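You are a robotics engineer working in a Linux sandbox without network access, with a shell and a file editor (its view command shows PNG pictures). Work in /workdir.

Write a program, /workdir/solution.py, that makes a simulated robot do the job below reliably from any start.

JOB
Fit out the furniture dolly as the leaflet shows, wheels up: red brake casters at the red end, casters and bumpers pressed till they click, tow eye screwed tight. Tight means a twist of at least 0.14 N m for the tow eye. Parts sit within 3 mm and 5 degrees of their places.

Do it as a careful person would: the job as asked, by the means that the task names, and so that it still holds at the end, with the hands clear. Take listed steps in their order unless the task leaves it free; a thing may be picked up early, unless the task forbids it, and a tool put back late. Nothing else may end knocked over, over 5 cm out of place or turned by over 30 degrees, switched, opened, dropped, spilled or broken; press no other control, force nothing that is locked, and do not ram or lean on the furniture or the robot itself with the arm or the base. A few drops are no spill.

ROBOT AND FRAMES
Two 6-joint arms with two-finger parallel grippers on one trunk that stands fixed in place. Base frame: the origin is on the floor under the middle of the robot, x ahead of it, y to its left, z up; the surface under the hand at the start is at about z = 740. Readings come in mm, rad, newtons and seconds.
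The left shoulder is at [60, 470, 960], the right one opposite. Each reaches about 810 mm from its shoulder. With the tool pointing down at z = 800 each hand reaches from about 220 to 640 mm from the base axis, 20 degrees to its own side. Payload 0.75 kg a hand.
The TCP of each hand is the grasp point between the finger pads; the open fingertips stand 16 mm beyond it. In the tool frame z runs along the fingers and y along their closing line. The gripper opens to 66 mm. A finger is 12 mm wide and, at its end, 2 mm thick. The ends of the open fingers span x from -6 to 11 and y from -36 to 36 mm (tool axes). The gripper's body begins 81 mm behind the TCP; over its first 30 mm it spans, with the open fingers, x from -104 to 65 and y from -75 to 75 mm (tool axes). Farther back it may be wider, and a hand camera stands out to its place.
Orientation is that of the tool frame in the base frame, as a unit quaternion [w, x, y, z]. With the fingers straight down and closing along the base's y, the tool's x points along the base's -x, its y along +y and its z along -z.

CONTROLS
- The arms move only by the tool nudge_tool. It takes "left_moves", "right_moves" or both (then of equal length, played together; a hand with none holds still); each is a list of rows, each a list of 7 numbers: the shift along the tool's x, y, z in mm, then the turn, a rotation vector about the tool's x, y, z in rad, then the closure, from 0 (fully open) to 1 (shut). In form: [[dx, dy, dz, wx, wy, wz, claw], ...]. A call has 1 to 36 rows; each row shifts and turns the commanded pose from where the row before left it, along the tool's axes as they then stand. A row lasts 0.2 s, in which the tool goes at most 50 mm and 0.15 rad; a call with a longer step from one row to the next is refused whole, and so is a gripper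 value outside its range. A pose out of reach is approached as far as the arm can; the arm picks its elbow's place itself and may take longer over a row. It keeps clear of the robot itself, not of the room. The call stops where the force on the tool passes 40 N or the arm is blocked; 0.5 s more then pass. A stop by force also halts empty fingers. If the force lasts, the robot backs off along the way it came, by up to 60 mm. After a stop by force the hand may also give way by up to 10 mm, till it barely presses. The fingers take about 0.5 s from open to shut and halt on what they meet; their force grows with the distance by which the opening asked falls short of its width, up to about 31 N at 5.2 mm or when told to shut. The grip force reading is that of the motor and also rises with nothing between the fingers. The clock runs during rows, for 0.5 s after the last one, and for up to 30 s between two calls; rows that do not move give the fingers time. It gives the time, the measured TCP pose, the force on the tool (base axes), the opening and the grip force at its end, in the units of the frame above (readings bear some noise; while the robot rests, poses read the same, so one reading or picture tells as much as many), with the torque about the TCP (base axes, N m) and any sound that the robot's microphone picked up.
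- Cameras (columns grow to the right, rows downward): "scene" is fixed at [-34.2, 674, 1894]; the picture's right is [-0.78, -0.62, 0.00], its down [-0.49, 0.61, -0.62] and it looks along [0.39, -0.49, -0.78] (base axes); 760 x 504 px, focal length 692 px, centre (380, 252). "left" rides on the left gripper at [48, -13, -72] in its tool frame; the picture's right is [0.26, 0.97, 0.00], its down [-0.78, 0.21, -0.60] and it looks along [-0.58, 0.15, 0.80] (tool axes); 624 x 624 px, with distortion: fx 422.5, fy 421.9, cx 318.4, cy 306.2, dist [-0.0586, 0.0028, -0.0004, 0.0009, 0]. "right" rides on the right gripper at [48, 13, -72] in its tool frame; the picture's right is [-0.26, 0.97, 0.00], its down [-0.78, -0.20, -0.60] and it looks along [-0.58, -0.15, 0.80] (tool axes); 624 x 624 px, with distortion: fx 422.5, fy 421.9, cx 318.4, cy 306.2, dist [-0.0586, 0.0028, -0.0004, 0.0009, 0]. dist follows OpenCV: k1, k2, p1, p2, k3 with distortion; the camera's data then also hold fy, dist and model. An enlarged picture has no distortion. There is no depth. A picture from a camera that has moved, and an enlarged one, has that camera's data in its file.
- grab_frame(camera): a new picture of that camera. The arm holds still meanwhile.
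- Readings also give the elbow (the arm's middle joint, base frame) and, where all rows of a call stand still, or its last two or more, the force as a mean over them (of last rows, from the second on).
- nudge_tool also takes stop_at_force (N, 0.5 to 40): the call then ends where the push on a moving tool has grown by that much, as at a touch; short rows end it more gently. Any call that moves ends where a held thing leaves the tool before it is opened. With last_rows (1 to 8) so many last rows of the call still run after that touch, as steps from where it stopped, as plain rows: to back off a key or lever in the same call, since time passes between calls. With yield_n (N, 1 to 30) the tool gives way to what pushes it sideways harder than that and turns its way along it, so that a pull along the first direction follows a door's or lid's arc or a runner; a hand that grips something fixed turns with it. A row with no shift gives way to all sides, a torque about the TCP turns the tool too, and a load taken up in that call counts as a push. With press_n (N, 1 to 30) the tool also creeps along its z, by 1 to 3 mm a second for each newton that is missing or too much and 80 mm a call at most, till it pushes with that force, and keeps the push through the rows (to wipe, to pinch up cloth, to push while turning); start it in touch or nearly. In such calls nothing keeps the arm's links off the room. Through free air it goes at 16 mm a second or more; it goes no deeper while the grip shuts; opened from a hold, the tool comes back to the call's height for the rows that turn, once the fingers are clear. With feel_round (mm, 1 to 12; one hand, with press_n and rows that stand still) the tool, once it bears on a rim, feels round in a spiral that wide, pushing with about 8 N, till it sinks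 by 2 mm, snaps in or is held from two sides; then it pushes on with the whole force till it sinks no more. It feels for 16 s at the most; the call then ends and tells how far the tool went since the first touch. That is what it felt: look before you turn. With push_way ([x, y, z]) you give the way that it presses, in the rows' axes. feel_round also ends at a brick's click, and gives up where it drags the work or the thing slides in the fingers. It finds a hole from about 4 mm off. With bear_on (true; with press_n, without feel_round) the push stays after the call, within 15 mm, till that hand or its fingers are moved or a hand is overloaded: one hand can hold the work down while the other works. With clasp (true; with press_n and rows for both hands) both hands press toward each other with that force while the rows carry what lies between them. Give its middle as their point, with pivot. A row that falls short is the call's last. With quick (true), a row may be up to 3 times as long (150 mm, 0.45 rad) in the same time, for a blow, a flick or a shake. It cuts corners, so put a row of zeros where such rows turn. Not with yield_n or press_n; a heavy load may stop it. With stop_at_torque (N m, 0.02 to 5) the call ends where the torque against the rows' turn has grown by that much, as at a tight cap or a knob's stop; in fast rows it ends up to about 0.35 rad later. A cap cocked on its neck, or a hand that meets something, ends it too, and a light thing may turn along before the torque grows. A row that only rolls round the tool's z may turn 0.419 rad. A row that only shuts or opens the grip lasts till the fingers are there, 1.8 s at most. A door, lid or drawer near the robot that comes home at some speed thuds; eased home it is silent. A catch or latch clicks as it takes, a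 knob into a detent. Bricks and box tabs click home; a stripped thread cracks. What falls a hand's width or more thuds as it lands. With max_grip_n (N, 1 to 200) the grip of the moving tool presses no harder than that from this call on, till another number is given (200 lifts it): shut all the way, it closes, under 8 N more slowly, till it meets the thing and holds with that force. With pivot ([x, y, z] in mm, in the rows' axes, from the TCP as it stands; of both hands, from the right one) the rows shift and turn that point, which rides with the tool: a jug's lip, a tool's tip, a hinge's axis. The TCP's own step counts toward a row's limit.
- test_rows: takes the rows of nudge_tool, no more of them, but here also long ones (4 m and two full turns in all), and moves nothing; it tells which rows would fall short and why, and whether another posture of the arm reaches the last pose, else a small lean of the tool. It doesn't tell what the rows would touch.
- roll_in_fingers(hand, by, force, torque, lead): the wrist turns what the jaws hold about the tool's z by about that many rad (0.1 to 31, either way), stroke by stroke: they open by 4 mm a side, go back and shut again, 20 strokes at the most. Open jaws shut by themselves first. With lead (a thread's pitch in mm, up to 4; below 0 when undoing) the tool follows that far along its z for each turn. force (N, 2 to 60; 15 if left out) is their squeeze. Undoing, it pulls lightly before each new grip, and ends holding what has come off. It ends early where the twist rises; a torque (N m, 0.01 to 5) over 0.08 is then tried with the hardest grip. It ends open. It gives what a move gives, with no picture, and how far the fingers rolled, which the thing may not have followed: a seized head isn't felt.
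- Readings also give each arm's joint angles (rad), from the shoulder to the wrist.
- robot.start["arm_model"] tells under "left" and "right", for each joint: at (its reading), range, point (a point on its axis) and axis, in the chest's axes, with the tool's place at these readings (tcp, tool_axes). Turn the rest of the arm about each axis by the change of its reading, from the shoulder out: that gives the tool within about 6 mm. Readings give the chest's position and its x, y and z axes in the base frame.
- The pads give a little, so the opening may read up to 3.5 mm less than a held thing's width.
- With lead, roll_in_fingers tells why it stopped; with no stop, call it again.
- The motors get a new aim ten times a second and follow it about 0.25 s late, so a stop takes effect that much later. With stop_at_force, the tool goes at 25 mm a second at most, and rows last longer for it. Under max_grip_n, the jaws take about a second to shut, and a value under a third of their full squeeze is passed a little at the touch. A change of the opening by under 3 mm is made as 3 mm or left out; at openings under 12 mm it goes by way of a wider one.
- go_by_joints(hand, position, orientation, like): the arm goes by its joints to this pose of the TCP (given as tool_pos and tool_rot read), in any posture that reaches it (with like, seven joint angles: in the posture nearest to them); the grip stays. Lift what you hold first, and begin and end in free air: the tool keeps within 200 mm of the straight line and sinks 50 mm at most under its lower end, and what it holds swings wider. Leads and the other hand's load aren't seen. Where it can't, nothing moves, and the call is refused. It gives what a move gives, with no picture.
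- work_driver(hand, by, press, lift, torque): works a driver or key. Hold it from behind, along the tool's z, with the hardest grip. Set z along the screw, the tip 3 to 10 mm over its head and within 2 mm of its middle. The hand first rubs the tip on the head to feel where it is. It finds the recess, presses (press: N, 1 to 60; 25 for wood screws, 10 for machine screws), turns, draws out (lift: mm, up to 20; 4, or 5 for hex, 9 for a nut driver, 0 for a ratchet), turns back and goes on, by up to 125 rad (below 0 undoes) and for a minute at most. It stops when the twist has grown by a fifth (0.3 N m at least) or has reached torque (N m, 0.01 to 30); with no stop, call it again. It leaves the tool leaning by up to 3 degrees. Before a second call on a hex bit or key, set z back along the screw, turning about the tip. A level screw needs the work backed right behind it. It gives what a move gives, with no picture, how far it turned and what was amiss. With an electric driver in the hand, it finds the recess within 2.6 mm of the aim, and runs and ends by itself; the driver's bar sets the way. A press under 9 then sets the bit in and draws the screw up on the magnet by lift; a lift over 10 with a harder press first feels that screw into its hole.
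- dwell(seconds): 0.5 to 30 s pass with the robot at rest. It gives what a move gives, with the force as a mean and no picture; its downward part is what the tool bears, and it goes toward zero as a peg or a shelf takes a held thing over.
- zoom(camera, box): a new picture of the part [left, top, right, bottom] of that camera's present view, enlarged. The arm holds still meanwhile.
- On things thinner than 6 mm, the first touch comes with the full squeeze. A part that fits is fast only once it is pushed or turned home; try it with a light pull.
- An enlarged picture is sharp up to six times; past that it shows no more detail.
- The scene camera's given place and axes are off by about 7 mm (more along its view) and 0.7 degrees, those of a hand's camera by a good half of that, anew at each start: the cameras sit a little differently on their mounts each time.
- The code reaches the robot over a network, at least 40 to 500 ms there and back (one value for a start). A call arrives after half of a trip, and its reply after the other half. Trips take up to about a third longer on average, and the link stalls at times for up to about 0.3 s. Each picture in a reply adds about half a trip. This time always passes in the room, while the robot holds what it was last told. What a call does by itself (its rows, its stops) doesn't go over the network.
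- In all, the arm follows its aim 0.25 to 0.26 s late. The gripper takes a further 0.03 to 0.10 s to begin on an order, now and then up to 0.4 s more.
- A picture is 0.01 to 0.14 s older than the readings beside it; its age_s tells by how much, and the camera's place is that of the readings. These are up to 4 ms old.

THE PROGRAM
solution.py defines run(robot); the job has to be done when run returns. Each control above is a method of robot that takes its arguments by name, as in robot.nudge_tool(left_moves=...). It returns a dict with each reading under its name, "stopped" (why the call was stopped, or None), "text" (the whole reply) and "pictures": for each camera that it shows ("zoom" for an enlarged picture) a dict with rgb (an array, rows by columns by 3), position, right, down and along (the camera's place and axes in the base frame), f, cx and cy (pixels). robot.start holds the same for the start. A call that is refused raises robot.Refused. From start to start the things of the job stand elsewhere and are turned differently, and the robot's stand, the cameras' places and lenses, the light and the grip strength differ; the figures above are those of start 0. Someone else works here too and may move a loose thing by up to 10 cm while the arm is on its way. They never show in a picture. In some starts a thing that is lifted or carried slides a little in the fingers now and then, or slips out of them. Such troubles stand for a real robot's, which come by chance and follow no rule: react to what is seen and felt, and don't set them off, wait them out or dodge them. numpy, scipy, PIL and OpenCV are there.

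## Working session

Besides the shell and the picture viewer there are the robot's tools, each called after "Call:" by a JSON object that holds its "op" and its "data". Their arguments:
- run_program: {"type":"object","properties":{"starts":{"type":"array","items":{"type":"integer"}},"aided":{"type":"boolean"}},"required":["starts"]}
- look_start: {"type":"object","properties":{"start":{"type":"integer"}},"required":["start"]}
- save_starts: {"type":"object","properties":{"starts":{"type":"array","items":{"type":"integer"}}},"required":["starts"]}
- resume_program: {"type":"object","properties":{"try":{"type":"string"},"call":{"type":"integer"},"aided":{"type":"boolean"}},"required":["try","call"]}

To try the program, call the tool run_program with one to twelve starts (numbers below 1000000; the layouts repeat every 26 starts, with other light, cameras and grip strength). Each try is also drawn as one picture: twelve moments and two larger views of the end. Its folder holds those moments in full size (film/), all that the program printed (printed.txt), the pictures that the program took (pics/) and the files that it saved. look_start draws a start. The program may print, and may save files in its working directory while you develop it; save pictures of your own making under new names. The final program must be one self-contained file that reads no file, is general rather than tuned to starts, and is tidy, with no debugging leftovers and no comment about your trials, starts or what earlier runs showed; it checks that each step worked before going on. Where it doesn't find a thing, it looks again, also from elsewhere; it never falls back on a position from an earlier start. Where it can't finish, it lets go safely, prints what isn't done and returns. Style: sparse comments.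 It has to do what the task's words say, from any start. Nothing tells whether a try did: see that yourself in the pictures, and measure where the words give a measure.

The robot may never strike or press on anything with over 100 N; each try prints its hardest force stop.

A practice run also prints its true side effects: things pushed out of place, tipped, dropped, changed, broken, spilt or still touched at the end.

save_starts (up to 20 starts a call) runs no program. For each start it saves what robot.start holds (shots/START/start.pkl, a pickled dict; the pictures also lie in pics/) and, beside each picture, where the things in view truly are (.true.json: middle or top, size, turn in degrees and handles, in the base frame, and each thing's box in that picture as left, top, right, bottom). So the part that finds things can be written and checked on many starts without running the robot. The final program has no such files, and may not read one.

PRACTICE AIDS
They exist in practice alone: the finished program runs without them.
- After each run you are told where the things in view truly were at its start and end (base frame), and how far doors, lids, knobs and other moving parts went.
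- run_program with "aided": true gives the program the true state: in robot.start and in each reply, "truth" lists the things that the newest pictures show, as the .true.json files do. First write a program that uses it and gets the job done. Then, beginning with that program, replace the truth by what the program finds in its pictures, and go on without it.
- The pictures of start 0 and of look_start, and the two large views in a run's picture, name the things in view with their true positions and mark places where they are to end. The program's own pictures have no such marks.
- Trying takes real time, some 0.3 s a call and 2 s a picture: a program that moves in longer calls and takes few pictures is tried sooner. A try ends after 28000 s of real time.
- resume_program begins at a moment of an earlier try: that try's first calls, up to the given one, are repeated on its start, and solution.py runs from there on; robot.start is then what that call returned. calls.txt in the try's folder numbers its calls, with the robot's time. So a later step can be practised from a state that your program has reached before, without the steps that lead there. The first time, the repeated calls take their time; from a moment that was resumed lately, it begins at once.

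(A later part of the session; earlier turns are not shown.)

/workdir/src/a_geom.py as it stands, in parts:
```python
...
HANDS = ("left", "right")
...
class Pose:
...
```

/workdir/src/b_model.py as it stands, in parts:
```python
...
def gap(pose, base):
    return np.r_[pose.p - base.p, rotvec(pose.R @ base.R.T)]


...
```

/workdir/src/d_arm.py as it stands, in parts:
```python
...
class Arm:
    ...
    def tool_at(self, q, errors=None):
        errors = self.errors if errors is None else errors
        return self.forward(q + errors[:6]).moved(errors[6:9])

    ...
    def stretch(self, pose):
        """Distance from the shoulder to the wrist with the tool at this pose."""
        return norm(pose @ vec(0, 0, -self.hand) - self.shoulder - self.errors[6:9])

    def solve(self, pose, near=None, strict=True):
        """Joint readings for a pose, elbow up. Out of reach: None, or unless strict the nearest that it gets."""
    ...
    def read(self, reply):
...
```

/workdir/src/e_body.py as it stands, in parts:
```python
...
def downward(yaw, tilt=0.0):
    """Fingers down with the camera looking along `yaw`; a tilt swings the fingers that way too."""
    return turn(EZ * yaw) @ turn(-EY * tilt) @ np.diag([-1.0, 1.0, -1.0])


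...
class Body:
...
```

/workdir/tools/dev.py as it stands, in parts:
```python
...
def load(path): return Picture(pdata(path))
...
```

```bash
cd /workdir; cat src/e_body.py exp/spy.py exp/e1.py tools/mk.sh tools/dev.py /tmp/t.py
```

```text
# ---------------------------------------------------------------- both arms, the cameras and their calibration

def downward(yaw, tilt=0.0):
    """Fingers down with the camera looking along `yaw`; a tilt swings the fingers that way too."""
    return turn(EZ * yaw) @ turn(-EY * tilt) @ np.diag([-1.0, 1.0, -1.0])


def outline_mask(picture, scene, margin):
    mask = np.zeros(picture.hidden.shape, np.uint8)
    for solids, pose in scene:
        for solid in solids:
            ends = picture.pose.inv() @ pose @ solid.ends
            seen = (ends[:, :1] + np.linspace(0, 1, 9)[:, None] * (ends[:, 1:] - ends[:, :1])).reshape(-1, 3)
            seen = seen[np.all(np.abs(seen[:, :2]) < 1.5 * seen[:, 2:], 1)]
            if len(seen) > 2:
                cv2.fillConvexPoly(mask, cv2.convexHull(np.rint(picture.pixels(seen)).astype(np.int32)), 1)
    return cv2.dilate(mask, np.ones((2 * margin + 1,) * 2, np.uint8)) > 0


def colour_cast(picture):
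    """Gains that make the picture's plain grey surfaces grey."""
    rgb = picture.rgb[::4, ::4].reshape(-1, 3)
    rgb = rgb[(rgb.min(1) > 60) & (rgb.max(1) < 245)]
    gains = np.ones(3)
    for width in (0.3, 0.15, 0.08):
        tint = rgb * gains / (rgb * gains).mean(1, keepdims=True)
        plain = np.ptp(tint, axis=1) < width
        if plain.sum() > 300:
            gains /= np.median(tint[plain], 0)
    return gains.astype(np.float32)


class Body:
    ARM_DOUBT = np.r_[vec(0.8, 1, 1.2, 2.5, 2.5, 2.5) * DEG, [6] * 3, 3, 3, 4.5, [0.3 * DEG] * 3]
    SCENE_DOUBT = np.r_[5, 5, 9, [0.5 * DEG] * 3]
    FRAME_DOUBT = vec(60, 60, 15 * DEG)
    SLOTS = {"left": slice(0, 15), "right": slice(15, 30), "scene": slice(30, 36), "frame": slice(36, 39)}

    def __init__(self, robot):
        self.robot = robot
        self.arms = {name: Arm(name, robot.start) for name in HANDS}
        self.state = np.zeros(39)
        self.cov = np.diag(np.r_[self.ARM_DOUBT, self.ARM_DOUBT, self.SCENE_DOUBT, self.FRAME_DOUBT] ** 2)
        for name, arm in self.arms.items():
            arm.errors = self.state[self.SLOTS[name]]
        self.gains = {name: colour_cast(Picture(data)) for name, data in robot.start["pictures"].items()}
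        self.heard = []

    @property
    def frame(self):
        return flat(*self.state[self.SLOTS["frame"]])

    def reset_frame(self, pose, shift, spin):
        slot = self.SLOTS["frame"]
        self.state[slot] = (*pose.p[:2], pose.yaw)
        self.cov[slot], self.cov[:, slot] = 0, 0
        self.cov[slot, slot] = np.diag(vec(shift, shift, spin * DEG) ** 2)

    def call(self, control, **arguments):
        reply = getattr(self.robot, control)(**arguments)
        if "left_tool_pos" in reply:
            for arm in self.arms.values():
                arm.read(reply)
        return reply

    def play(self, arm, rows, **options):
        for first in range(0, len(rows), 36):
            reply = self.call("nudge_tool", **{arm.name + "_moves": rows[first:first + 36]}, **options)
            if reply["stopped"]:
                break
        return reply

    def follow(self, arm, targets, claw=None, **options):
        """Straight lines through poses or joint readings."""
        path = [arm.q]
        for target in targets:
            q = arm.solve(target, path[-1], strict=False) if isinstance(target, Pose) else target
            path += arm.line(path[-1], q)
        return self.play(arm, arm.rows(arm.aims(path[1:]), claw) + arm.still(2), **options)

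    def trim(self, arm, pose, sideways=0.6, upright=1.5, tries=4):
        """Work off what is left between the tool and a pose nearby."""
        for _ in range(tries):
            miss = gap(pose, arm.tool)
            askew = norm(miss[3:]) > 0.8 * DEG
            if norm(miss[:2]) < sideways and abs(miss[2]) < upright and not askew:
                return True
            if abs(miss[2]) < upright:
                miss[2] = 0
            q = arm.solve(Pose(arm.tool.p + miss[:3], pose.R), arm.q, strict=False)
            if not askew and norm(miss[:3]) < 4:
                J = arm.jacobian(arm.q)[:3, :3]
                q = arm.q + np.r_[np.linalg.solve(J.T @ J + 200 * np.eye(3), J.T @ miss[:3]), 0, 0, 0]
            self.play(arm, arm.rows(arm.aims([q])) + arm.still(2))
        return norm((pose.p - arm.tool.p)[:2]) < 2 * sideways

    def grip(self, arm, claw, **options):
        arm.claw = claw
        return self.play(arm, arm.still(3), **options)

    def camera_pose(self, picture, state):
        errors = state[self.SLOTS[picture.camera]]
        if picture.camera == "scene":
            return picture.given @ Pose(errors[:3], turn(errors[3:]))
        arm = self.arms[picture.camera]
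        return arm.tool_at(picture.q, errors) @ arm.mount(errors)

    def develop(self, camera, data):
        picture = Picture(data)
        picture.camera = camera
        picture.rgb *= self.gains[camera]
        if camera != "scene":
            arm = self.arms[camera]
            arm.settle_on(picture.given @ arm.given_mount.inv())
            picture.q, picture.opening = arm.q, arm.opening
        self.aim(picture)
        return picture

    def aim(self, picture):
        """Give a picture its camera's pose by the present calibration."""
        picture.pose = self.camera_pose(picture, self.state)
        if picture.camera != "scene":
            picture.tool = picture.pose @ self.arms[picture.camera].mount().inv()
            hand = finger_shapes(picture.opening) + carriage_shapes(picture.opening)
            picture.hidden = outline_mask(picture, [(hand, picture.tool)], 4)

    def photo(self, camera, box=None):
        if box is None:
            return self.develop(camera, self.call("grab_frame", camera=camera)["pictures"][camera])
        return self.develop(camera, self.call("zoom", camera=camera, box=[int(v) for v in box])["pictures"]["zoom"])

    def learn(self, picture, fit, placed, noise):
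        """Kalman update from a fit of something whose pose follows from the state."""
        def miss(state):
            return gap(picture.pose @ self.camera_pose(picture, state).inv() @ placed(state), fit.pose)

        information = np.linalg.solve(np.eye(6) + fit.information @ noise, fit.information)
        before, state = self.state.copy(), self.state.copy()
        for _ in range(2):
            left = miss(state)
            H = np.stack([(miss(state + 1e-5 * e) - left) / 1e-5 for e in np.eye(len(state))], 1)
            gain = self.cov @ H.T @ np.linalg.solve(np.eye(6) + information @ H @ self.cov @ H.T, information)
            innovation = H @ (state - before) - left
            state = before + gain @ innovation
        surprise = innovation @ np.linalg.solve(np.eye(6) + information @ H @ self.cov @ H.T, information) @ innovation
        return state, self.cov - gain @ H @ self.cov, surprise

    def accept(self, state, cov):
        self.state[:], self.cov = state, (cov + cov.T) / 2

    def calibrate_mount(self, picture):
        """Find how the camera sits on its mount from the open fingers that it sees."""
        arm, slot = self.arms[picture.camera], self.SLOTS[picture.camera]
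        picture.hidden = ~outline_mask(picture, [([box((-45, 45), (-75, 75), (-14, 36), "finger")], picture.tool)], 0)
        picture.hidden[440:] = True
        cov = about(spread(4, 0.3), picture.tool.p - picture.pose.p)
        fit = locate(picture, finger_shapes(picture.opening), [picture.tool], cov, 56)
        if fit.score > 0.4:
            self.accept(*self.learn(picture, fit, lambda state: arm.tool_at(picture.q, state[slot]), spread(0.3, 1.0))[:2])
        self.aim(picture)
        return fit

import pickle, time as _time
np.set_printoptions(precision=1, suppress=True, linewidth=220)
class Spy:
    def __init__(s, robot):
        s.robot, s.start, s.Refused, s.n, s.log = robot, robot.start, robot.Refused, 0, []
        s.note('start', {}, robot.start)
    def note(s, name, kw, r):
        d = {k: v for k, v in r.items() if k != 'pictures'}
        d['pics'] = {k: {a: b for a, b in v.items() if a != 'rgb'} for k, v in r.get('pictures', {}).items()}
        with open('log.pkl', 'ab') as f: pickle.dump((name, kw, d), f)
        s.last = r
        if 'truth' in r: s.truth = r['truth']
    def __getattr__(s, name):
        def f(**kw):
            r = getattr(s.robot, name)(**kw); s.n += 1; s.note(name, kw, r)
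            return r
        return f
def extra(r):
    return ' | '.join(l for l in r['text'].split('\n') if not l.startswith(('t:', 'left_', 'right_', 'chest', 'left joints', 'right joints')))
def thing(robot, name, near=None):
    T = [t for t in robot.start['truth'] if t['name'] == name]
    return min(T, key=lambda t: norm(np.subtract(t['centre'][:2], near))) if near is not None else T[0]
def see_frame(b, h, radius=60, learn=True, tag=''):
    p = b.photo(h); F = b.frame
    cov = about(spread(10, 4), F.p - p.pose.p)
    fit = locate(p, SHAPES['frame'], [F.turned(turn(p.pose.R[:, 2] * a * DEG), p.pose.p) for a in ((-3, 0, 3) if radius > 30 else (0,))], cov, radius, tries=3)
    fit = refine(p, SHAPES['frame'], fit.pose, cov, prior=F)
    st, cv, su = b.learn(p, fit, lambda s: flat(*s[36:]), about(spread(0.5, 0.15), F.p - p.tool.p))
    g = gap(F @ fit.pose.inv() @ p.tool, p.tool)
    print(tag, h, 'frame fit %.2f %d surprise %.1f' % (fit.score, fit.count, su), 'tool err', g[:3], np.round(g[3:] / DEG, 2).tolist())
    if learn and fit.score > .4: b.accept(st, cv)
    return p, fit
def setup(robot, hands=HANDS):
    b = Body(robot); t = thing(robot, 'dolly frame')
    b.reset_frame(flat(*t['centre'][:2], t['yaw'] * DEG), 1, .5)
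    for h in HANDS:
        f = b.calibrate_mount(b.develop(h, robot.start['pictures'][h])); print(h, 'mount', f.score, f.count, b.arms[h].errors[9:12])
    for h, s in zip(HANDS, (1, -1)): b.follow(b.arms[h], [Pose((330, 400 * s, 980), downward(0))])
    for h, s in zip(HANDS, (1, -1)):
        if h not in hands: continue
        a = b.arms[h]
        for p, yaw, t in [((380, 120, 930), -20, 0), ((500, 130, 900), -130, 0), ((370, 0, 900), 50, 12)]:
            P = Pose(np.multiply(p, (1, s, 1)), downward(yaw * s * DEG, t * DEG))
            r = b.follow(a, [a.solve(P)]); print('   miss', gap(a.tool, P)[:3], gap(a.tool, P)[3:] / DEG); see_frame(b, h)
        print(h, a.errors[:6] / DEG, a.errors[6:12], a.errors[12:] / DEG)
        b.follow(a, [a.solve(Pose((330, 400 * s, 980), downward(0)))])
    return b
def run(robot):
    robot = Spy(robot); b = setup(robot, ['left']); a = b.arms['left']; F = b.frame
    rng = np.random.default_rng(0)
    P = Pose((400, 100, 850), downward(-40 * DEG)); b.follow(a, [a.solve(P)])
    for k in range(8):
        P = P.moved(rng.normal(size=3) * (3, 3, 2)) if k % 4 else Pose((400 + 12 * k, 100, 850), downward(-40 * DEG))
        b.follow(a, [P]); m = gap(a.tool, P); n = robot.n; b.trim(a, P); print('first', m[:3], m[3:] / DEG, 'trim', robot.n - n, gap(a.tool, P)[:3], gap(a.tool, P)[3:] / DEG)
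    b.grip(a, 1)
    P = Pose(F @ vec(-60, -82.5, 40 + 16 + 6), downward(-45 * DEG)); b.follow(a, [P.moved(EZ * 40), P]); b.trim(a, P); see_frame(b, 'left', 30, False)
    for mode in ('press_n', 'joint'):
        b.follow(a, [P]); b.trim(a, P)
        if mode == 'press_n':
            for f in (5, 15, 28):
                r = b.play(a, a.still(12), press_n=f, bear_on=True); m = gap(a.tool, P)
                print(mode, f, 't', r['t'], m[:3], m[3:] / DEG, 'F', a.force, 'tau', a.torques.round(2).tolist(), extra(r)); see_frame(b, 'left', 30, False)
        else:
            b.follow(a, [P.moved(-EZ * 7)]); last = 0
            for f in (0, 5, 10, 15, 20, 25, 30):
                q0, t0 = a.q.copy(), a.torques.copy(); J = a.jacobian(a.q); dq = COMPLIANCE * (J[:3].T @ vec(0, 0, last - f) / 1000); last = f
                c = a.aims([])[0]; r = b.play(a, a.rows([c, c + dq]) + a.still(3)); m = gap(a.tool, P)
                print(mode, f, m[:3], m[3:] / DEG, 'F', a.force, 'de', (a.q - q0 - dq) * 1000, 'dtau', (a.torques - t0).round(2).tolist(), extra(r))
            see_frame(b, 'left', 30, False)
        r = b.follow(a, [P.moved(EZ * 15)]); print('back', gap(a.tool, P)[:3], gap(a.tool, P)[3:] / DEG, a.force)
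    for j in range(6):
        for sg in (1, 1, -1, -1, -1):
            q0, t0 = a.q.copy(), a.torques.copy(); dq = np.eye(6)[j] * sg * (.012, .025, .02, .02, .015, .03)[j]
            c = a.aims([])[0]; b.play(a, a.rows([c, c + dq]) + a.still(4))
            print('j', j, 'dq %.0f moved %.1f de %.1f tau %.3f -> %.3f' % (dq[j] * 1e3, (a.q - q0)[j] * 1e3, (a.q - q0 - dq)[j] * 1e3, t0[j], a.torques[j]))
#!/bin/bash
cd /workdir; cat src/[a-x]_*.py exp/spy.py "$@" > solution.py; python3 -m py_compile solution.py
import glob,json,pickle,sys,time,os
from PIL import Image
for _f in sorted(glob.glob('/workdir/src/[a-z]_*.py')): exec(compile(open(_f).read(),_f,'exec'))
np.set_printoptions(precision=2,suppress=True,linewidth=220)
def pdata(path):
    path=path.replace('.png',''); j=json.load(open(path+'.json')); j['rgb']=np.array(Image.open(path+'.png').convert('RGB')); return j
def load(path): return Picture(pdata(path))
def draw(pic,items,scale=1,img=None,others=()):
    img=cv2.resize(np.clip(pic.rgb,0,255).astype(np.uint8),None,fx=scale,fy=scale,interpolation=cv2.INTER_CUBIC) if img is None else img
    for it in items:
        solids,pose=it[:2]; col=it[2] if len(it)>2 else (0,255,0)
        e=Edges(pic,solids,pose,others,3.0)
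        for p,l in zip(e.pixels,e.loose):
            x,y=np.rint((p+.5)*scale-.5).astype(int)
            img[max(y,0):y+2,max(x,0):x+2]=(0,200,255) if l else col
    return img
def sheet(ims,cols,scale=1,path='/tmp/a.png'):
    ims=[cv2.resize(i,None,fx=scale,fy=scale,interpolation=cv2.INTER_AREA) for i in ims]
    h=max(i.shape[0] for i in ims);w=max(i.shape[1] for i in ims)
    W=np.zeros((h*(-(-len(ims)//cols)),w*cols,3),np.uint8)
    for k,i in enumerate(ims): W[k//cols*h:k//cols*h+i.shape[0],k%cols*w:k%cols*w+i.shape[1]]=i
    Image.fromarray(W).save(path)
def qR(q): return Rotation.from_quat([q[1],q[2],q[3],q[0]]).as_matrix()
def truth(s):
    T={}
    for c in('scene','left','right'):
        for t in json.load(open(f'/workdir/shots/{s}/pics/000_{c}.true.json'))['things']: T[(t['name'],tuple(t['centre']))]=t
    return list(T.values())
def darkmask(p,k=21):
    p.hidden=cv2.dilate(cv2.morphologyEx(((p.rgb.max(2)<62)&(np.ptp(p.rgb,axis=2)<14)).astype(np.uint8),cv2.MORPH_OPEN,np.ones((k,k),np.uint8)),np.ones((9,9),np.uint8))>0
def merit(pic,solids,pose,others=(),backdrop='table'):
    e=Edges(pic,solids,pose,others,1.5,backdrop)
    if not len(e.points): return 0,0
    v=np.clip(e.response(pic,e.pixels[:,None],1.0)[:,0],0,2)
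    return float(v@e.weight),float(e.weight@pic.shows(e.pixels))
def tune(shape,g,views,steps,rounds=2,cov=None):
    # views: list of [pic,pose,others]
    for r in range(rounds):
        for k,st in steps.items():
            vals=g[k]+st*np.arange(-4,5); sc=[]
            for v in vals:
                S=shape({**g,k:v}); m=np.array([merit(p,S,P,o) for p,P,o in views]).sum(0); sc.append(m[0]-0.5*m[1])
            sc=ndimage.gaussian_filter1d(np.array(sc),0.8,mode='nearest'); i=sc.argmax(); d=0
            if 0<i<8: d=.5*(sc[i+1]-sc[i-1])/(2*sc[i]-sc[i-1]-sc[i+1])
            g[k]=round(float(vals[i]+d*st),2)
        S=shape(g)
        for v in views: v[1]=refine(v[0],S,v[1],spread(10,4) if cov is None else cov,v[2],reaches=(4,3,2.5)).pose
        print(g,flush=True)
    return g
exec(open('/workdir/tools/dev.py').read())
class R: pass
ims=[]
for s in range(13):
    R.start=pickle.load(open(f'shots/{s}/start.pkl','rb'));b=Body(R)
    for h in HANDS:
        a=b.arms[h];P=Pose((400,0,850),downward(1,.3));q=a.solve(P)
        p=b.develop(h,R.start['pictures'][h]);f=b.calibrate_mount(p)
        print(s,h,np.abs(gap(a.tool_at(q),P)).max().round(3),'%.2f %d'%(f.score,f.count),a.errors[9:12],a.errors[12:]/DEG,b.gains[h])
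```

```bash
cd /workdir; cat > /tmp/t1.py <<'E'
exec(open('/workdir/tools/dev.py').read())
class R: pass
R.start=pickle.load(open('shots/0/start.pkl','rb'));b=Body(R)
for h in HANDS:
    a=b.arms[h]
    print(a.limits, a.axes, a.points, a.end.p, a.end.R, a.signs, a.upper,a.crook,a.fore,a.hand, a.q, sep='\n')
    print(a.solve(a.tool), a.q)
    rng=np.random.default_rng(0)
    for k in range(5):
        q=a.q+rng.normal(size=6)*.3; print(q, a.solve(a.tool_at(q),q,strict=False))
    P=Pose((400,0,850),downward(1,.3));q=a.solve(P,strict=False);print(q,a.stretch(P),gap(a.tool_at(q),P))
E
python3 /tmp/t1.py
```

```text
[[-3.05  3.05]
 [-1.82  1.22]
 [ 0.03  3.11]
 [-3.05  3.05]
 [-1.83  2.2 ]
 [-3.05  3.05]]
[[ 0.  0. -1.]
 [ 0.  1.  0.]
 [ 0.  1.  0.]
 [ 0. -0. -1.]
 [ 0.  1.  0.]
 [ 0.  0. -1.]]
[[  59.9   469.9   911.9 ]
 [  59.9   469.9   959.9 ]
 [ 119.42  469.94 1259.89]
 [ 119.39  469.93 1459.9 ]
 [ 119.43  469.92 1559.91]
 [ 119.44  469.97 1664.61]]
[ 119.36  469.89 1759.62]
[[ 1.  0. -0.]
 [-0.  1. -0.]
 [ 0.  0.  1.]]
[-1.  1.  1. -1.  1. -1.]
305.8343015425182
0.19585860713487108
300.02221584445977
199.70791875541235
[ 0.87  0.05  1.45 -0.    1.65  0.87]
[ 0.87  0.05  1.45 -0.    1.65  0.87] [ 0.87  0.05  1.45 -0.    1.65  0.87]
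[0.9  0.01 1.64 0.03 1.49 0.97] [0.9  0.01 1.64 0.03 1.49 0.97]
[ 1.26  0.34  1.24 -0.38  1.47  0.88] [ 1.26  0.34  1.24 -0.38  1.47  0.88]
[ 0.17 -0.01  1.07 -0.22  1.49  0.77] [ 0.17 -0.01  1.07 -0.22  1.49  0.77]
[0.99 0.36 1.41 0.41 1.45 0.97] [0.99 0.36 1.41 0.41 1.45 0.97]
[ 1.14  0.08  1.22 -0.28  1.52  0.93] [ 1.14  0.08  1.22 -0.28  1.51  0.93]
[ 1.04  1.17  0.34 -0.27  1.76  2.  ] 609.4934564068869 [-2.45  4.42 -0.66  0.   -0.    0.  ]
[[-3.05  3.05]
 [-1.82  1.22]
 [ 0.03  3.11]
 [-3.05  3.05]
 [-1.83  2.2 ]
 [-3.05  3.05]]
[[ 0.  0.  1.]
 [ 0.  1.  0.]
 [ 0.  1. -0.]
 [ 0.  0.  1.]
 [ 0.  1. -0.]
 [ 0.  0.  1.]]
[[  59.9  -470.1   911.8 ]
 [  59.9  -470.1   959.9 ]
 [ 119.41 -470.06 1259.91]
 [ 119.43 -470.12 1459.97]
 [ 119.48 -470.07 1559.94]
 [ 119.44 -470.1  1664.65]]
[ 119.44 -470.18 1759.65]
[[ 1. -0. -0.]
 [ 0.  1.  0.]
 [ 0. -0.  1.]]
[1. 1. 1. 1. 1. 1.]
305.85490023865873
0.19580185378079318
300.02908191397
199.7146420867704
[1.06 0.34 1.04 0.   1.78 1.06]
[1.06 0.34 1.04 0.   1.78 1.06] [1.06 0.34 1.04 0.   1.78 1.06]
[1.1  0.3  1.23 0.03 1.62 1.17] [1.1  0.3  1.23 0.03 1.62 1.17]
[ 1.45  0.62  0.83 -0.38  1.59  1.07] [ 1.45  0.62  0.83 -0.38  1.59  1.07]
[ 0.36  0.27  0.66 -0.22  1.62  0.96] [ 0.36  0.27  0.67 -0.22  1.61  0.96]
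[1.18 0.65 1.   0.41 1.58 1.16] [1.18 0.65 1.   0.41 1.58 1.17]
[ 1.33  0.37  0.81 -0.28  1.64  1.12] [ 1.33  0.36  0.82 -0.28  1.64  1.13]
[ 0.94  0.71  1.22  0.02  0.91 -0.07] 527.5464361543737 [ 0.08 -0.05 -0.06  0.   -0.   -0.  ]
```

```bash
cd /workdir; sed -i 's/q=a.solve(P)$/q=a.solve(P,strict=False)/' /tmp/t.py; time python3 /tmp/t.py
```

```text
0 left 4.422 0.90 240 [1.03 1.14 1.43] [-0.01  0.02  0.01] [1.02 0.98 1.  ]
0 right 0.084 0.86 178 [ 0.14 -1.93  2.4 ] [ 0.04  0.04 -0.05] [1.   0.99 1.01]
1 left 4.49 0.85 208 [-0.16 -0.1  -4.74] [-0.  0.  0.] [1.01 0.98 1.01]
1 right 0.08 0.85 239 [-0.75  2.47  1.51] [-0.05 -0.01  0.02] [0.96 1.   1.04]
2 left 4.463 0.82 191 [-0.57 -2.84 -4.53] [ 0.05 -0.02 -0.01] [0.92 1.   1.1 ]
2 right 0.012 0.86 198 [-0.28  0.38  0.38] [-0.   -0.    0.02] [0.94 0.98 1.09]
3 left 4.314 0.86 241 [-1.91  0.76  0.8 ] [-0.02 -0.04 -0.03] [0.91 1.   1.1 ]
3 right 0.112 0.80 180 [ 2.24 -1.98 -1.53] [ 0.03  0.03 -0.01] [0.92 1.01 1.09]
4 left 4.662 0.94 249 [-1.28  0.18  2.78] [ 0.01 -0.04  0.01] [0.96 0.99 1.05]
4 right 0.12 0.96 204 [-1.65 -0.91  3.46] [-0.   -0.04 -0.02] [0.96 0.98 1.06]
5 left 4.45 0.87 216 [-0.34  0.81 -4.17] [-0.01 -0.01 -0.02] [0.95 0.99 1.08]
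5 right 0.078 0.87 196 [-0.7  -1.52 -1.97] [ 0.02 -0.01 -0.03] [0.91 1.   1.12]
6 left 4.301 0.91 198 [ 3.18 -0.46  1.87] [ 0.    0.06 -0.02] [0.96 0.99 1.06]
6 right 0.097 0.92 198 [-2.56 -1.1   3.33] [ 0.   -0.04  0.03] [0.96 0.99 1.06]
7 left 4.491 0.72 193 [2.72 2.73 9.1 ] [-0.06  0.02  0.02] [0.98 1.   1.03]
7 right 0.102 0.93 207 [0.58 1.01 2.38] [-0.04  0.01 -0.  ] [0.99 1.01 1.  ]
8 left 4.383 0.97 210 [ 3.91 -1.21  1.61] [ 0.02  0.06 -0.02] [0.94 0.99 1.08]
8 right 0.028 0.86 221 [2.57 1.22 2.54] [ 0.01  0.08 -0.06] [0.93 0.98 1.11]
9 left 4.502 0.69 157 [0.83 0.58 1.14] [ 0.01 -0.02  0.06] [0.97 0.99 1.04]
9 right 0.07 0.94 203 [-4.5  -1.86  2.45] [ 0.03 -0.06 -0.  ] [0.99 0.99 1.03]
10 left 4.417 0.88 200 [-2.04 -4.29 -4.04] [ 0.05 -0.04  0.01] [0.95 1.02 1.04]
10 right 0.112 0.95 209 [-0.49  1.24  3.54] [-0.02  0.   -0.01] [0.99 1.   1.01]
11 left 4.165 0.88 201 [-2.55 -1.53  0.27] [ 0.02 -0.02  0.02] [0.96 0.99 1.06]
11 right 0.075 0.88 198 [ 1.37 -2.61 -2.24] [ 0.04  0.01 -0.01] [0.95 0.99 1.07]
12 left 4.441 0.90 214 [-2.6  -0.79 -2.  ] [ 0.03 -0.04 -0.01] [0.95 1.   1.06]
12 right 0.069 0.95 202 [ 2.81 -4.66  2.66] [0.07 0.03 0.  ] [0.97 1.   1.03]
real	0m4.695s
user	0m7.090s
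sys	0m0.221s
```

```bash
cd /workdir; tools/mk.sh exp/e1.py
```

```text
(no output)
```

Call:
{"op": "run_program", "data": {"starts": [12], "aided": true}}

```text
start 12: the program ran to its end; ended at 193 s after 109 calls; force stops 1, the hardest at 41 N; side effects: none; picture: runs/005_start12/film.png
truly, at the start (base frame, mm): dolly frame middle [458.0, 9.0, 760.0], turned -89.0 degrees; caster bushing middle [617.0, 281.0, 759.0], turned 86.0 degrees; caster bushing middle [304.0, 23.0, 759.0], turned 29.0 degrees; caster bushing middle [621.0, 172.0, 759.0], turned 42.0 degrees; caster bushing middle [331.0, 312.0, 759.0], turned 151.0 degrees; plain caster middle [456.0, -202.0, 784.0], turned 4.0 degrees; plain caster middle [371.0, -307.0, 756.0], turned 25.0 degrees; brake caster middle [546.0, -196.0, 784.0], turned 4.0 degrees; brake caster middle [531.0, -322.0, 754.0], turned 82.0 degrees; end bumper middle [309.0, 214.0, 753.0], turned -92.0 degrees; end bumper middle [301.0, -229.0, 753.0], turned -11.0 degrees; tow eye middle [526.0, 272.0, 789.0], turned -80.0 degrees; caster wheel middle [468.0, -201.0, 817.0], turned to 0.0 degrees (shut 0.0, open 360.0); caster wheel middle [368.0, -272.0, 753.0], turned to 7.0 degrees (shut 0.0, open 360.0); bushing block middle [472.0, 263.0, 757.0], turned -80.0 degrees; caster wheel middle [548.0, -196.0, 817.0], turned to 0.0 degrees (shut 0.0, open 360.0)
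truly, at the end (base frame, mm): dolly frame middle [458.0, 9.0, 760.0], turned -89.0 degrees; caster bushing middle [617.0, 281.0, 759.0], turned 86.0 degrees; caster bushing middle [304.0, 23.0, 759.0], turned 29.0 degrees; caster bushing middle [621.0, 172.0, 759.0], turned 42.0 degrees; caster bushing middle [331.0, 312.0, 759.0], turned 151.0 degrees; plain caster middle [456.0, -202.0, 784.0], turned 4.0 degrees; plain caster middle [371.0, -307.0, 756.0], turned 25.0 degrees; brake caster middle [546.0, -196.0, 784.0], turned 4.0 degrees; brake caster middle [531.0, -322.0, 754.0], turned 82.0 degrees; end bumper middle [309.0, 214.0, 753.0], turned -92.0 degrees; end bumper middle [301.0, -229.0, 753.0], turned -11.0 degrees; worn brake middle [330.0, -525.0, 756.0], turned 90.0 degrees; caster wheel middle [368.0, -272.0, 753.0], turned to 7.0 degrees (shut 0.0, open 360.0); bushing block middle [472.0, 263.0, 757.0], turned -80.0 degrees; caster wheel middle [468.0, -201.0, 817.0], turned to 0.0 degrees (shut 0.0, open 360.0); scrap tray middle [480.0, -422.0, 754.0], turned -90.0 degrees
truly, parts that move: caster wheel turns from 0 (shut) to 360 (open) degrees: 0 at the start, 0 to 0 on the way, 0 at the end; caster wheel turns from 0 (shut) to 360 (open) degrees: 7 at the start, 7 to 7 on the way, 7 at the end; caster wheel turns from 0 (shut) to 360 (open) degrees: 0 at the start, 0 to 0 on the way, 0 at the end; caster wheel turns from 0 (shut) to 360 (open) degrees: 7 at the start, 7 to 7 on the way, 7 at the end
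-0.  -0.2  0.1] F [-1.9  4.   0.2] de [ -1.7 -28.1  -6.9  -5.2   1.    0.1] dtau [-0.08, 14.66, 7.05, -0.06, 0.0, -0.04] stops so far: 1, the hardest at 41 N | stopped in row 4 (left hand): the force on the tool passed its limit at 41 N (the readings are from after the stop); the commanded pose is now the measured one
joint 20 [ 1.1  1.5 -5.9] [-0.  -0.2  0.1] F [ 2.5 -4.5 12.2] de [  0.4 -26.5  -9.2  -1.5  -0.2   0.4] dtau [0.8, -5.37, -4.12, 0.03, 0.4, 0.03] stops so far: 1, the hardest at 41 N
joint 25 [ 1.   1.4 -6. ] [-0.1 -0.1  0.1] F [ 3.8 -4.3 22.7] de [ -0.4 -27.4  -7.6   0.4  -2.   -1.3] dtau [-0.6, -5.18, -2.71, 0.04, 0.15, 0.01] stops so far: 1, the hardest at 41 N
joint 30 [ 1.   1.4 -6.1] [-0.1 -0.1  0.1] F [ 1.9 -1.6 34.8] de [ -0.  -26.8  -8.7  -1.4  -0.5  -0. ] dtau [-0.05, -6.46, -2.87, 0.02, -0.17, -0.0] stops so far: 1, the hardest at 41 N
 left frame fit 0.95 337 surprise 17.0 tool err [ 1.4  0.2 -0.1] [0.92, -0.3, 0.25]
back [ 12.3 -14.5  73.5] [-5.5 -4.   0.2] [-0.8  0.3 -6.7]
j 0 dq 12 moved 10.5 de -1.5 tau 0.250 -> -0.251
j 0 dq 12 moved 14.7 de 2.7 tau -0.251 -> -0.594
j 0 dq -12 moved -9.3 de 2.7 tau -0.594 -> 0.115
j 0 dq -12 moved -12.3 de -0.3 tau 0.115 -> 0.601
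j 0 dq -12 moved -10.7 de 1.3 tau 0.601 -> 0.242
j 1 dq 25 moved 0.5 de -24.5 tau 1.773 -> -0.640
j 1 dq 25 moved 12.9 de -12.1 tau -0.640 -> -1.277
j 1 dq -25 moved 1.3 de 26.3 tau -1.277 -> 0.947
j 1 dq -25 moved -7.3 de 17.7 tau 0.947 -> 2.982
j 1 dq -25 moved -19.4 de 5.6 tau 2.982 -> 2.370
j 2 dq 20 moved 13.2 de -6.8 tau 0.900 -> -0.069
j 2 dq 20 moved 19.5 de -0.5 tau -0.069 -> -1.037
j 2 dq -20 moved -8.7 de 11.3 tau -1.037 -> 1.468
j 2 dq -20 moved -11.0 de 9.0 tau 1.468 -> 1.399
j 2 dq -20 moved -27.4 de -7.4 tau 1.399 -> 1.341
j 3 dq 20 moved 11.9 de -8.1 tau -0.090 -> -0.068
j 3 dq 20 moved 23.5 de 3.5 tau -0.068 -> -0.034
j 3 dq -20 moved -15.0 de 5.0 tau -0.034 -> 0.054
j 3 dq -20 moved -18.6 de 1.4 tau 0.054 -> 0.053
j 3 dq -20 moved -21.6 de -1.6 tau 0.053 -> 0.026
j 4 dq 15 moved 8.8 de -6.2 tau 0.123 -> -0.111
j 4 dq 15 moved 14.3 de -0.7 tau -0.111 -> -0.190
j 4 dq -15 moved -3.9 de 11.1 tau -0.190 -> 0.268
j 4 dq -15 moved -17.5 de -2.5 tau 0.268 -> 0.275
j 4 dq -15 moved -12.5 de 2.5 tau 0.275 -> 0.295
j 5 dq 30 moved 26.0 de -4.0 tau 0.013 -> -0.032
j 5 dq 30 moved 25.1 de -4.9 tau -0.032 -> -0.061
j 5 dq -30 moved -17.0 de 13.0 tau -0.061 -> 0.052
j 5 dq -30 moved -31.1 de -1.1 tau 0.052 -> 0.030
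j 5 dq -30 moved -28.3 de 1.7 tau 0.030 -> 0.020
```

```bash
cd /workdir; cut -c1-330 runs/005_start12/printed.txt | head -48; cat runs/005_start12/calls.txt | head -30 | cut -c1-150
```

```text
left mount 0.8983946713800358 214.35696859127654 [-2.6 -0.8 -2. ]
right mount 0.9508353396039295 202.1475931997954 [ 2.8 -4.7  2.7]
   miss [ 1.6  3.3 -5.9] [0.9 0.1 0.1]
 left frame fit 0.97 610 surprise 1.7 tool err [-1.2  3.2 -1.6] [-0.58, 1.98, -0.84]
   miss [1.7 0.8 1.7] [-0.3  0.   0.4]
 left frame fit 0.93 735 surprise 2.7 tool err [1.3 0.4 0.6] [0.36, 0.3, -0.02]
   miss [ 3.4 -0.6  4.3] [ 0.2 -0.7  0.2]
 left frame fit 0.93 558 surprise 2.6 tool err [-0.7  1.1 -1. ] [-0.16, 0.06, 0.0]
left [-0.5  0.1  0.2  1.7  0.7 -1.7] [ 3.1  1.9  0.3 -2.3 -0.7 -2.1] [ 0.1 -0.2 -0.1]
first [-0.1  0.1 -2. ] [-0.1 -0.1  0.4] trim 3 [-0.   0.1 -0.7] [-0.2  0.   0.5]
first [-4.8 -3.6 -0.5] [ 0.1 -0.1 -0.8] trim 4 [-0.5 -1.4  1.6] [-0.2 -0.3 -0.3]
first [2.6 1.4 1.9] [-0.1 -0.3 -0.1] trim 4 [-2.7 -0.1 -1.1] [ 0.5  0.  -0.5]
first [ 0.2 -0.6  0.8] [-0.  -0.  -0.1] trim 4 [-0.3 -2.5  1.8] [-0.5  0.  -0.3]
first [ 2.9  3.5 -1.9] [0.3 0.2 0.6] trim 4 [0.7 0.9 0.1] [0.1 0.  0.3]
first [-2.  -0.  -4.7] [ 0.3  0.2 -0.3] trim 4 [ 0.1 -1.7  0.7] [-0.1 -0.2  0. ]
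first [-1.3  1.  -4.8] [0.5 0.3 0.2] trim 4 [ 1.6  3.8 -3. ] [0.3 0.2 0.3]
first [ 0.2  0.1 -1.5] [ 0.1 -0.2  0.5] trim 0 [ 0.2  0.1 -1.5] [ 0.1 -0.2  0.5]
 left frame fit 0.95 334 surprise 7.5 tool err [ 1.2 -0.1  0.5] [0.42, -0.29, 0.08]
press_n 5 t 103.5 [ 4.4 -3.1 -5.7] [-1.4 -1.2  0.2] F [ 1.6 -1.1 14.2] tau [-0.3, -6.58, -3.41, 0.03, 0.59, -0.02] 
 left frame fit 0.95 339 surprise 9.7 tool err [1.1 0.1 0.5] [0.57, -0.33, 0.11]
press_n 15 t 107.4 [ 4.5 -3.1 -5.8] [-1.6 -1.3  0.2] F [-5.5  4.7 16.4] tau [0.78, -8.23, -2.91, -0.03, 0.38, -0.01] 
 left frame fit 0.97 344 surprise 8.3 tool err [0.9 0.2 0.7] [0.41, -0.32, 0.08]
press_n 28 t 111.4 [ 4.6 -3.3 -5.8] [-1.6 -1.3  0.2] F [-10.   10.2  28.2] tau [0.95, -14.12, -4.6, 0.03, 0.76, -0.06] 
 left frame fit 0.96 342 surprise 8.8 tool err [0.9 0.2 0.8] [0.41, -0.35, 0.09]
back [  6.1 -19.2  70.3] [-6.  -4.9 -0.8] [ 2.3 -2.7 -4.2]
joint 0 [ 0.4  0.4 -5.8] [-0.  -0.2  0.2] F [ 1.1 -1.   9.2] de [0. 0. 0. 0. 0. 0.] dtau [-0.46, -0.31, -0.05, -0.04, -0.07, -0.02] 
joint 5 [ 0.4  0.3 -5.9] [-0.2 -0.2  0.1] F [ 5.6 -6.7 22.4] de [ -0.2 -28.2  -5.9  -0.8  -4.6  -2.3] dtau [-0.09, -6.17, -4.23, 0.05, 0.29, 0.01] 
joint 10 [ 0.4  0.2 -5.9] [-0.2 -0.1  0.1] F [-4.   6.4 28.7] de [ -0.9 -26.4 -10.    1.7   0.9  -2.5] dtau [-0.09, -4.43, 0.06, -0.15, -0.61, -0.03] 
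joint 15 [ 1.2  1.7 -5.8] [-0.  -0.2  0.1] F [-1.9  4.   0.2] de [ -1.7 -28.1  -6.9  -5.2   1.    0.1] dtau [-0.08, 14.66, 7.05, -0.06, 0.0, -0.04] stops so far: 1, the hardest at 41 N | stopped in row 4 (left hand): the force on the tool passed its limit at 41 N (the readings are from after the stop); the commanded pose is now 
joint 20 [ 1.1  1.5 -5.9] [-0.  -0.2  0.1] F [ 2.5 -4.5 12.2] de [  0.4 -26.5  -9.2  -1.5  -0.2   0.4] dtau [0.8, -5.37, -4.12, 0.03, 0.4, 0.03] stops so far: 1, the hardest at 41 N
joint 25 [ 1.   1.4 -6. ] [-0.1 -0.1  0.1] F [ 3.8 -4.3 22.7] de [ -0.4 -27.4  -7.6   0.4  -2.   -1.3] dtau [-0.6, -5.18, -2.71, 0.04, 0.15, 0.01] stops so far: 1, the hardest at 41 N
joint 30 [ 1.   1.4 -6.1] [-0.1 -0.1  0.1] F [ 1.9 -1.6 34.8] de [ -0.  -26.8  -8.7  -1.4  -0.5  -0. ] dtau [-0.05, -6.46, -2.87, 0.02, -0.17, -0.0] stops so far: 1, the hardest at 41 N
 left frame fit 0.95 337 surprise 17.0 tool err [ 1.4  0.2 -0.1] [0.92, -0.3, 0.25]
back [ 12.3 -14.5  73.5] [-5.5 -4.   0.2] [-0.8  0.3 -6.7]
j 0 dq 12 moved 10.5 de -1.5 tau 0.250 -> -0.251
j 0 dq 12 moved 14.7 de 2.7 tau -0.251 -> -0.594
j 0 dq -12 moved -9.3 de 2.7 tau -0.594 -> 0.115
j 0 dq -12 moved -12.3 de -0.3 tau 0.115 -> 0.601
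j 0 dq -12 moved -10.7 de 1.3 tau 0.601 -> 0.242
j 1 dq 25 moved 0.5 de -24.5 tau 1.773 -> -0.640
j 1 dq 25 moved 12.9 de -12.1 tau -0.640 -> -1.277
j 1 dq -25 moved 1.3 de 26.3 tau -1.277 -> 0.947
j 1 dq -25 moved -7.3 de 17.7 tau 0.947 -> 2.982
j 1 dq -25 moved -19.4 de 5.6 tau 2.982 -> 2.370
j 2 dq 20 moved 13.2 de -6.8 tau 0.900 -> -0.069
j 2 dq 20 moved 19.5 de -0.5 tau -0.069 -> -1.037
j 2 dq -20 moved -8.7 de 11.3 tau -1.037 -> 1.468
j 2 dq -20 moved -11.0 de 9.0 tau 1.468 -> 1.399
1 3.4 s nudge_tool
2 7.1 s nudge_tool
3 10.5 s nudge_tool
4 10.8 s grab_frame
5 15.6 s nudge_tool
6 15.9 s grab_frame
7 22.6 s nudge_tool
8 22.9 s grab_frame
9 27.7 s nudge_tool
10 31.4 s nudge_tool
11 32.8 s nudge_tool
12 34.4 s nudge_tool
13 35.8 s nudge_tool
14 37.2 s nudge_tool
15 38.6 s nudge_tool
16 40.1 s nudge_tool
17 41.5 s nudge_tool
18 43.0 s nudge_tool
19 44.4 s nudge_tool
20 45.8 s nudge_tool
21 47.3 s nudge_tool
22 48.8 s nudge_tool
23 50.2 s nudge_tool
24 51.6 s nudge_tool
25 53.1 s nudge_tool
26 54.5 s nudge_tool
27 56.0 s nudge_tool
28 57.4 s nudge_tool
29 58.8 s nudge_tool
30 60.5 s nudge_tool
```

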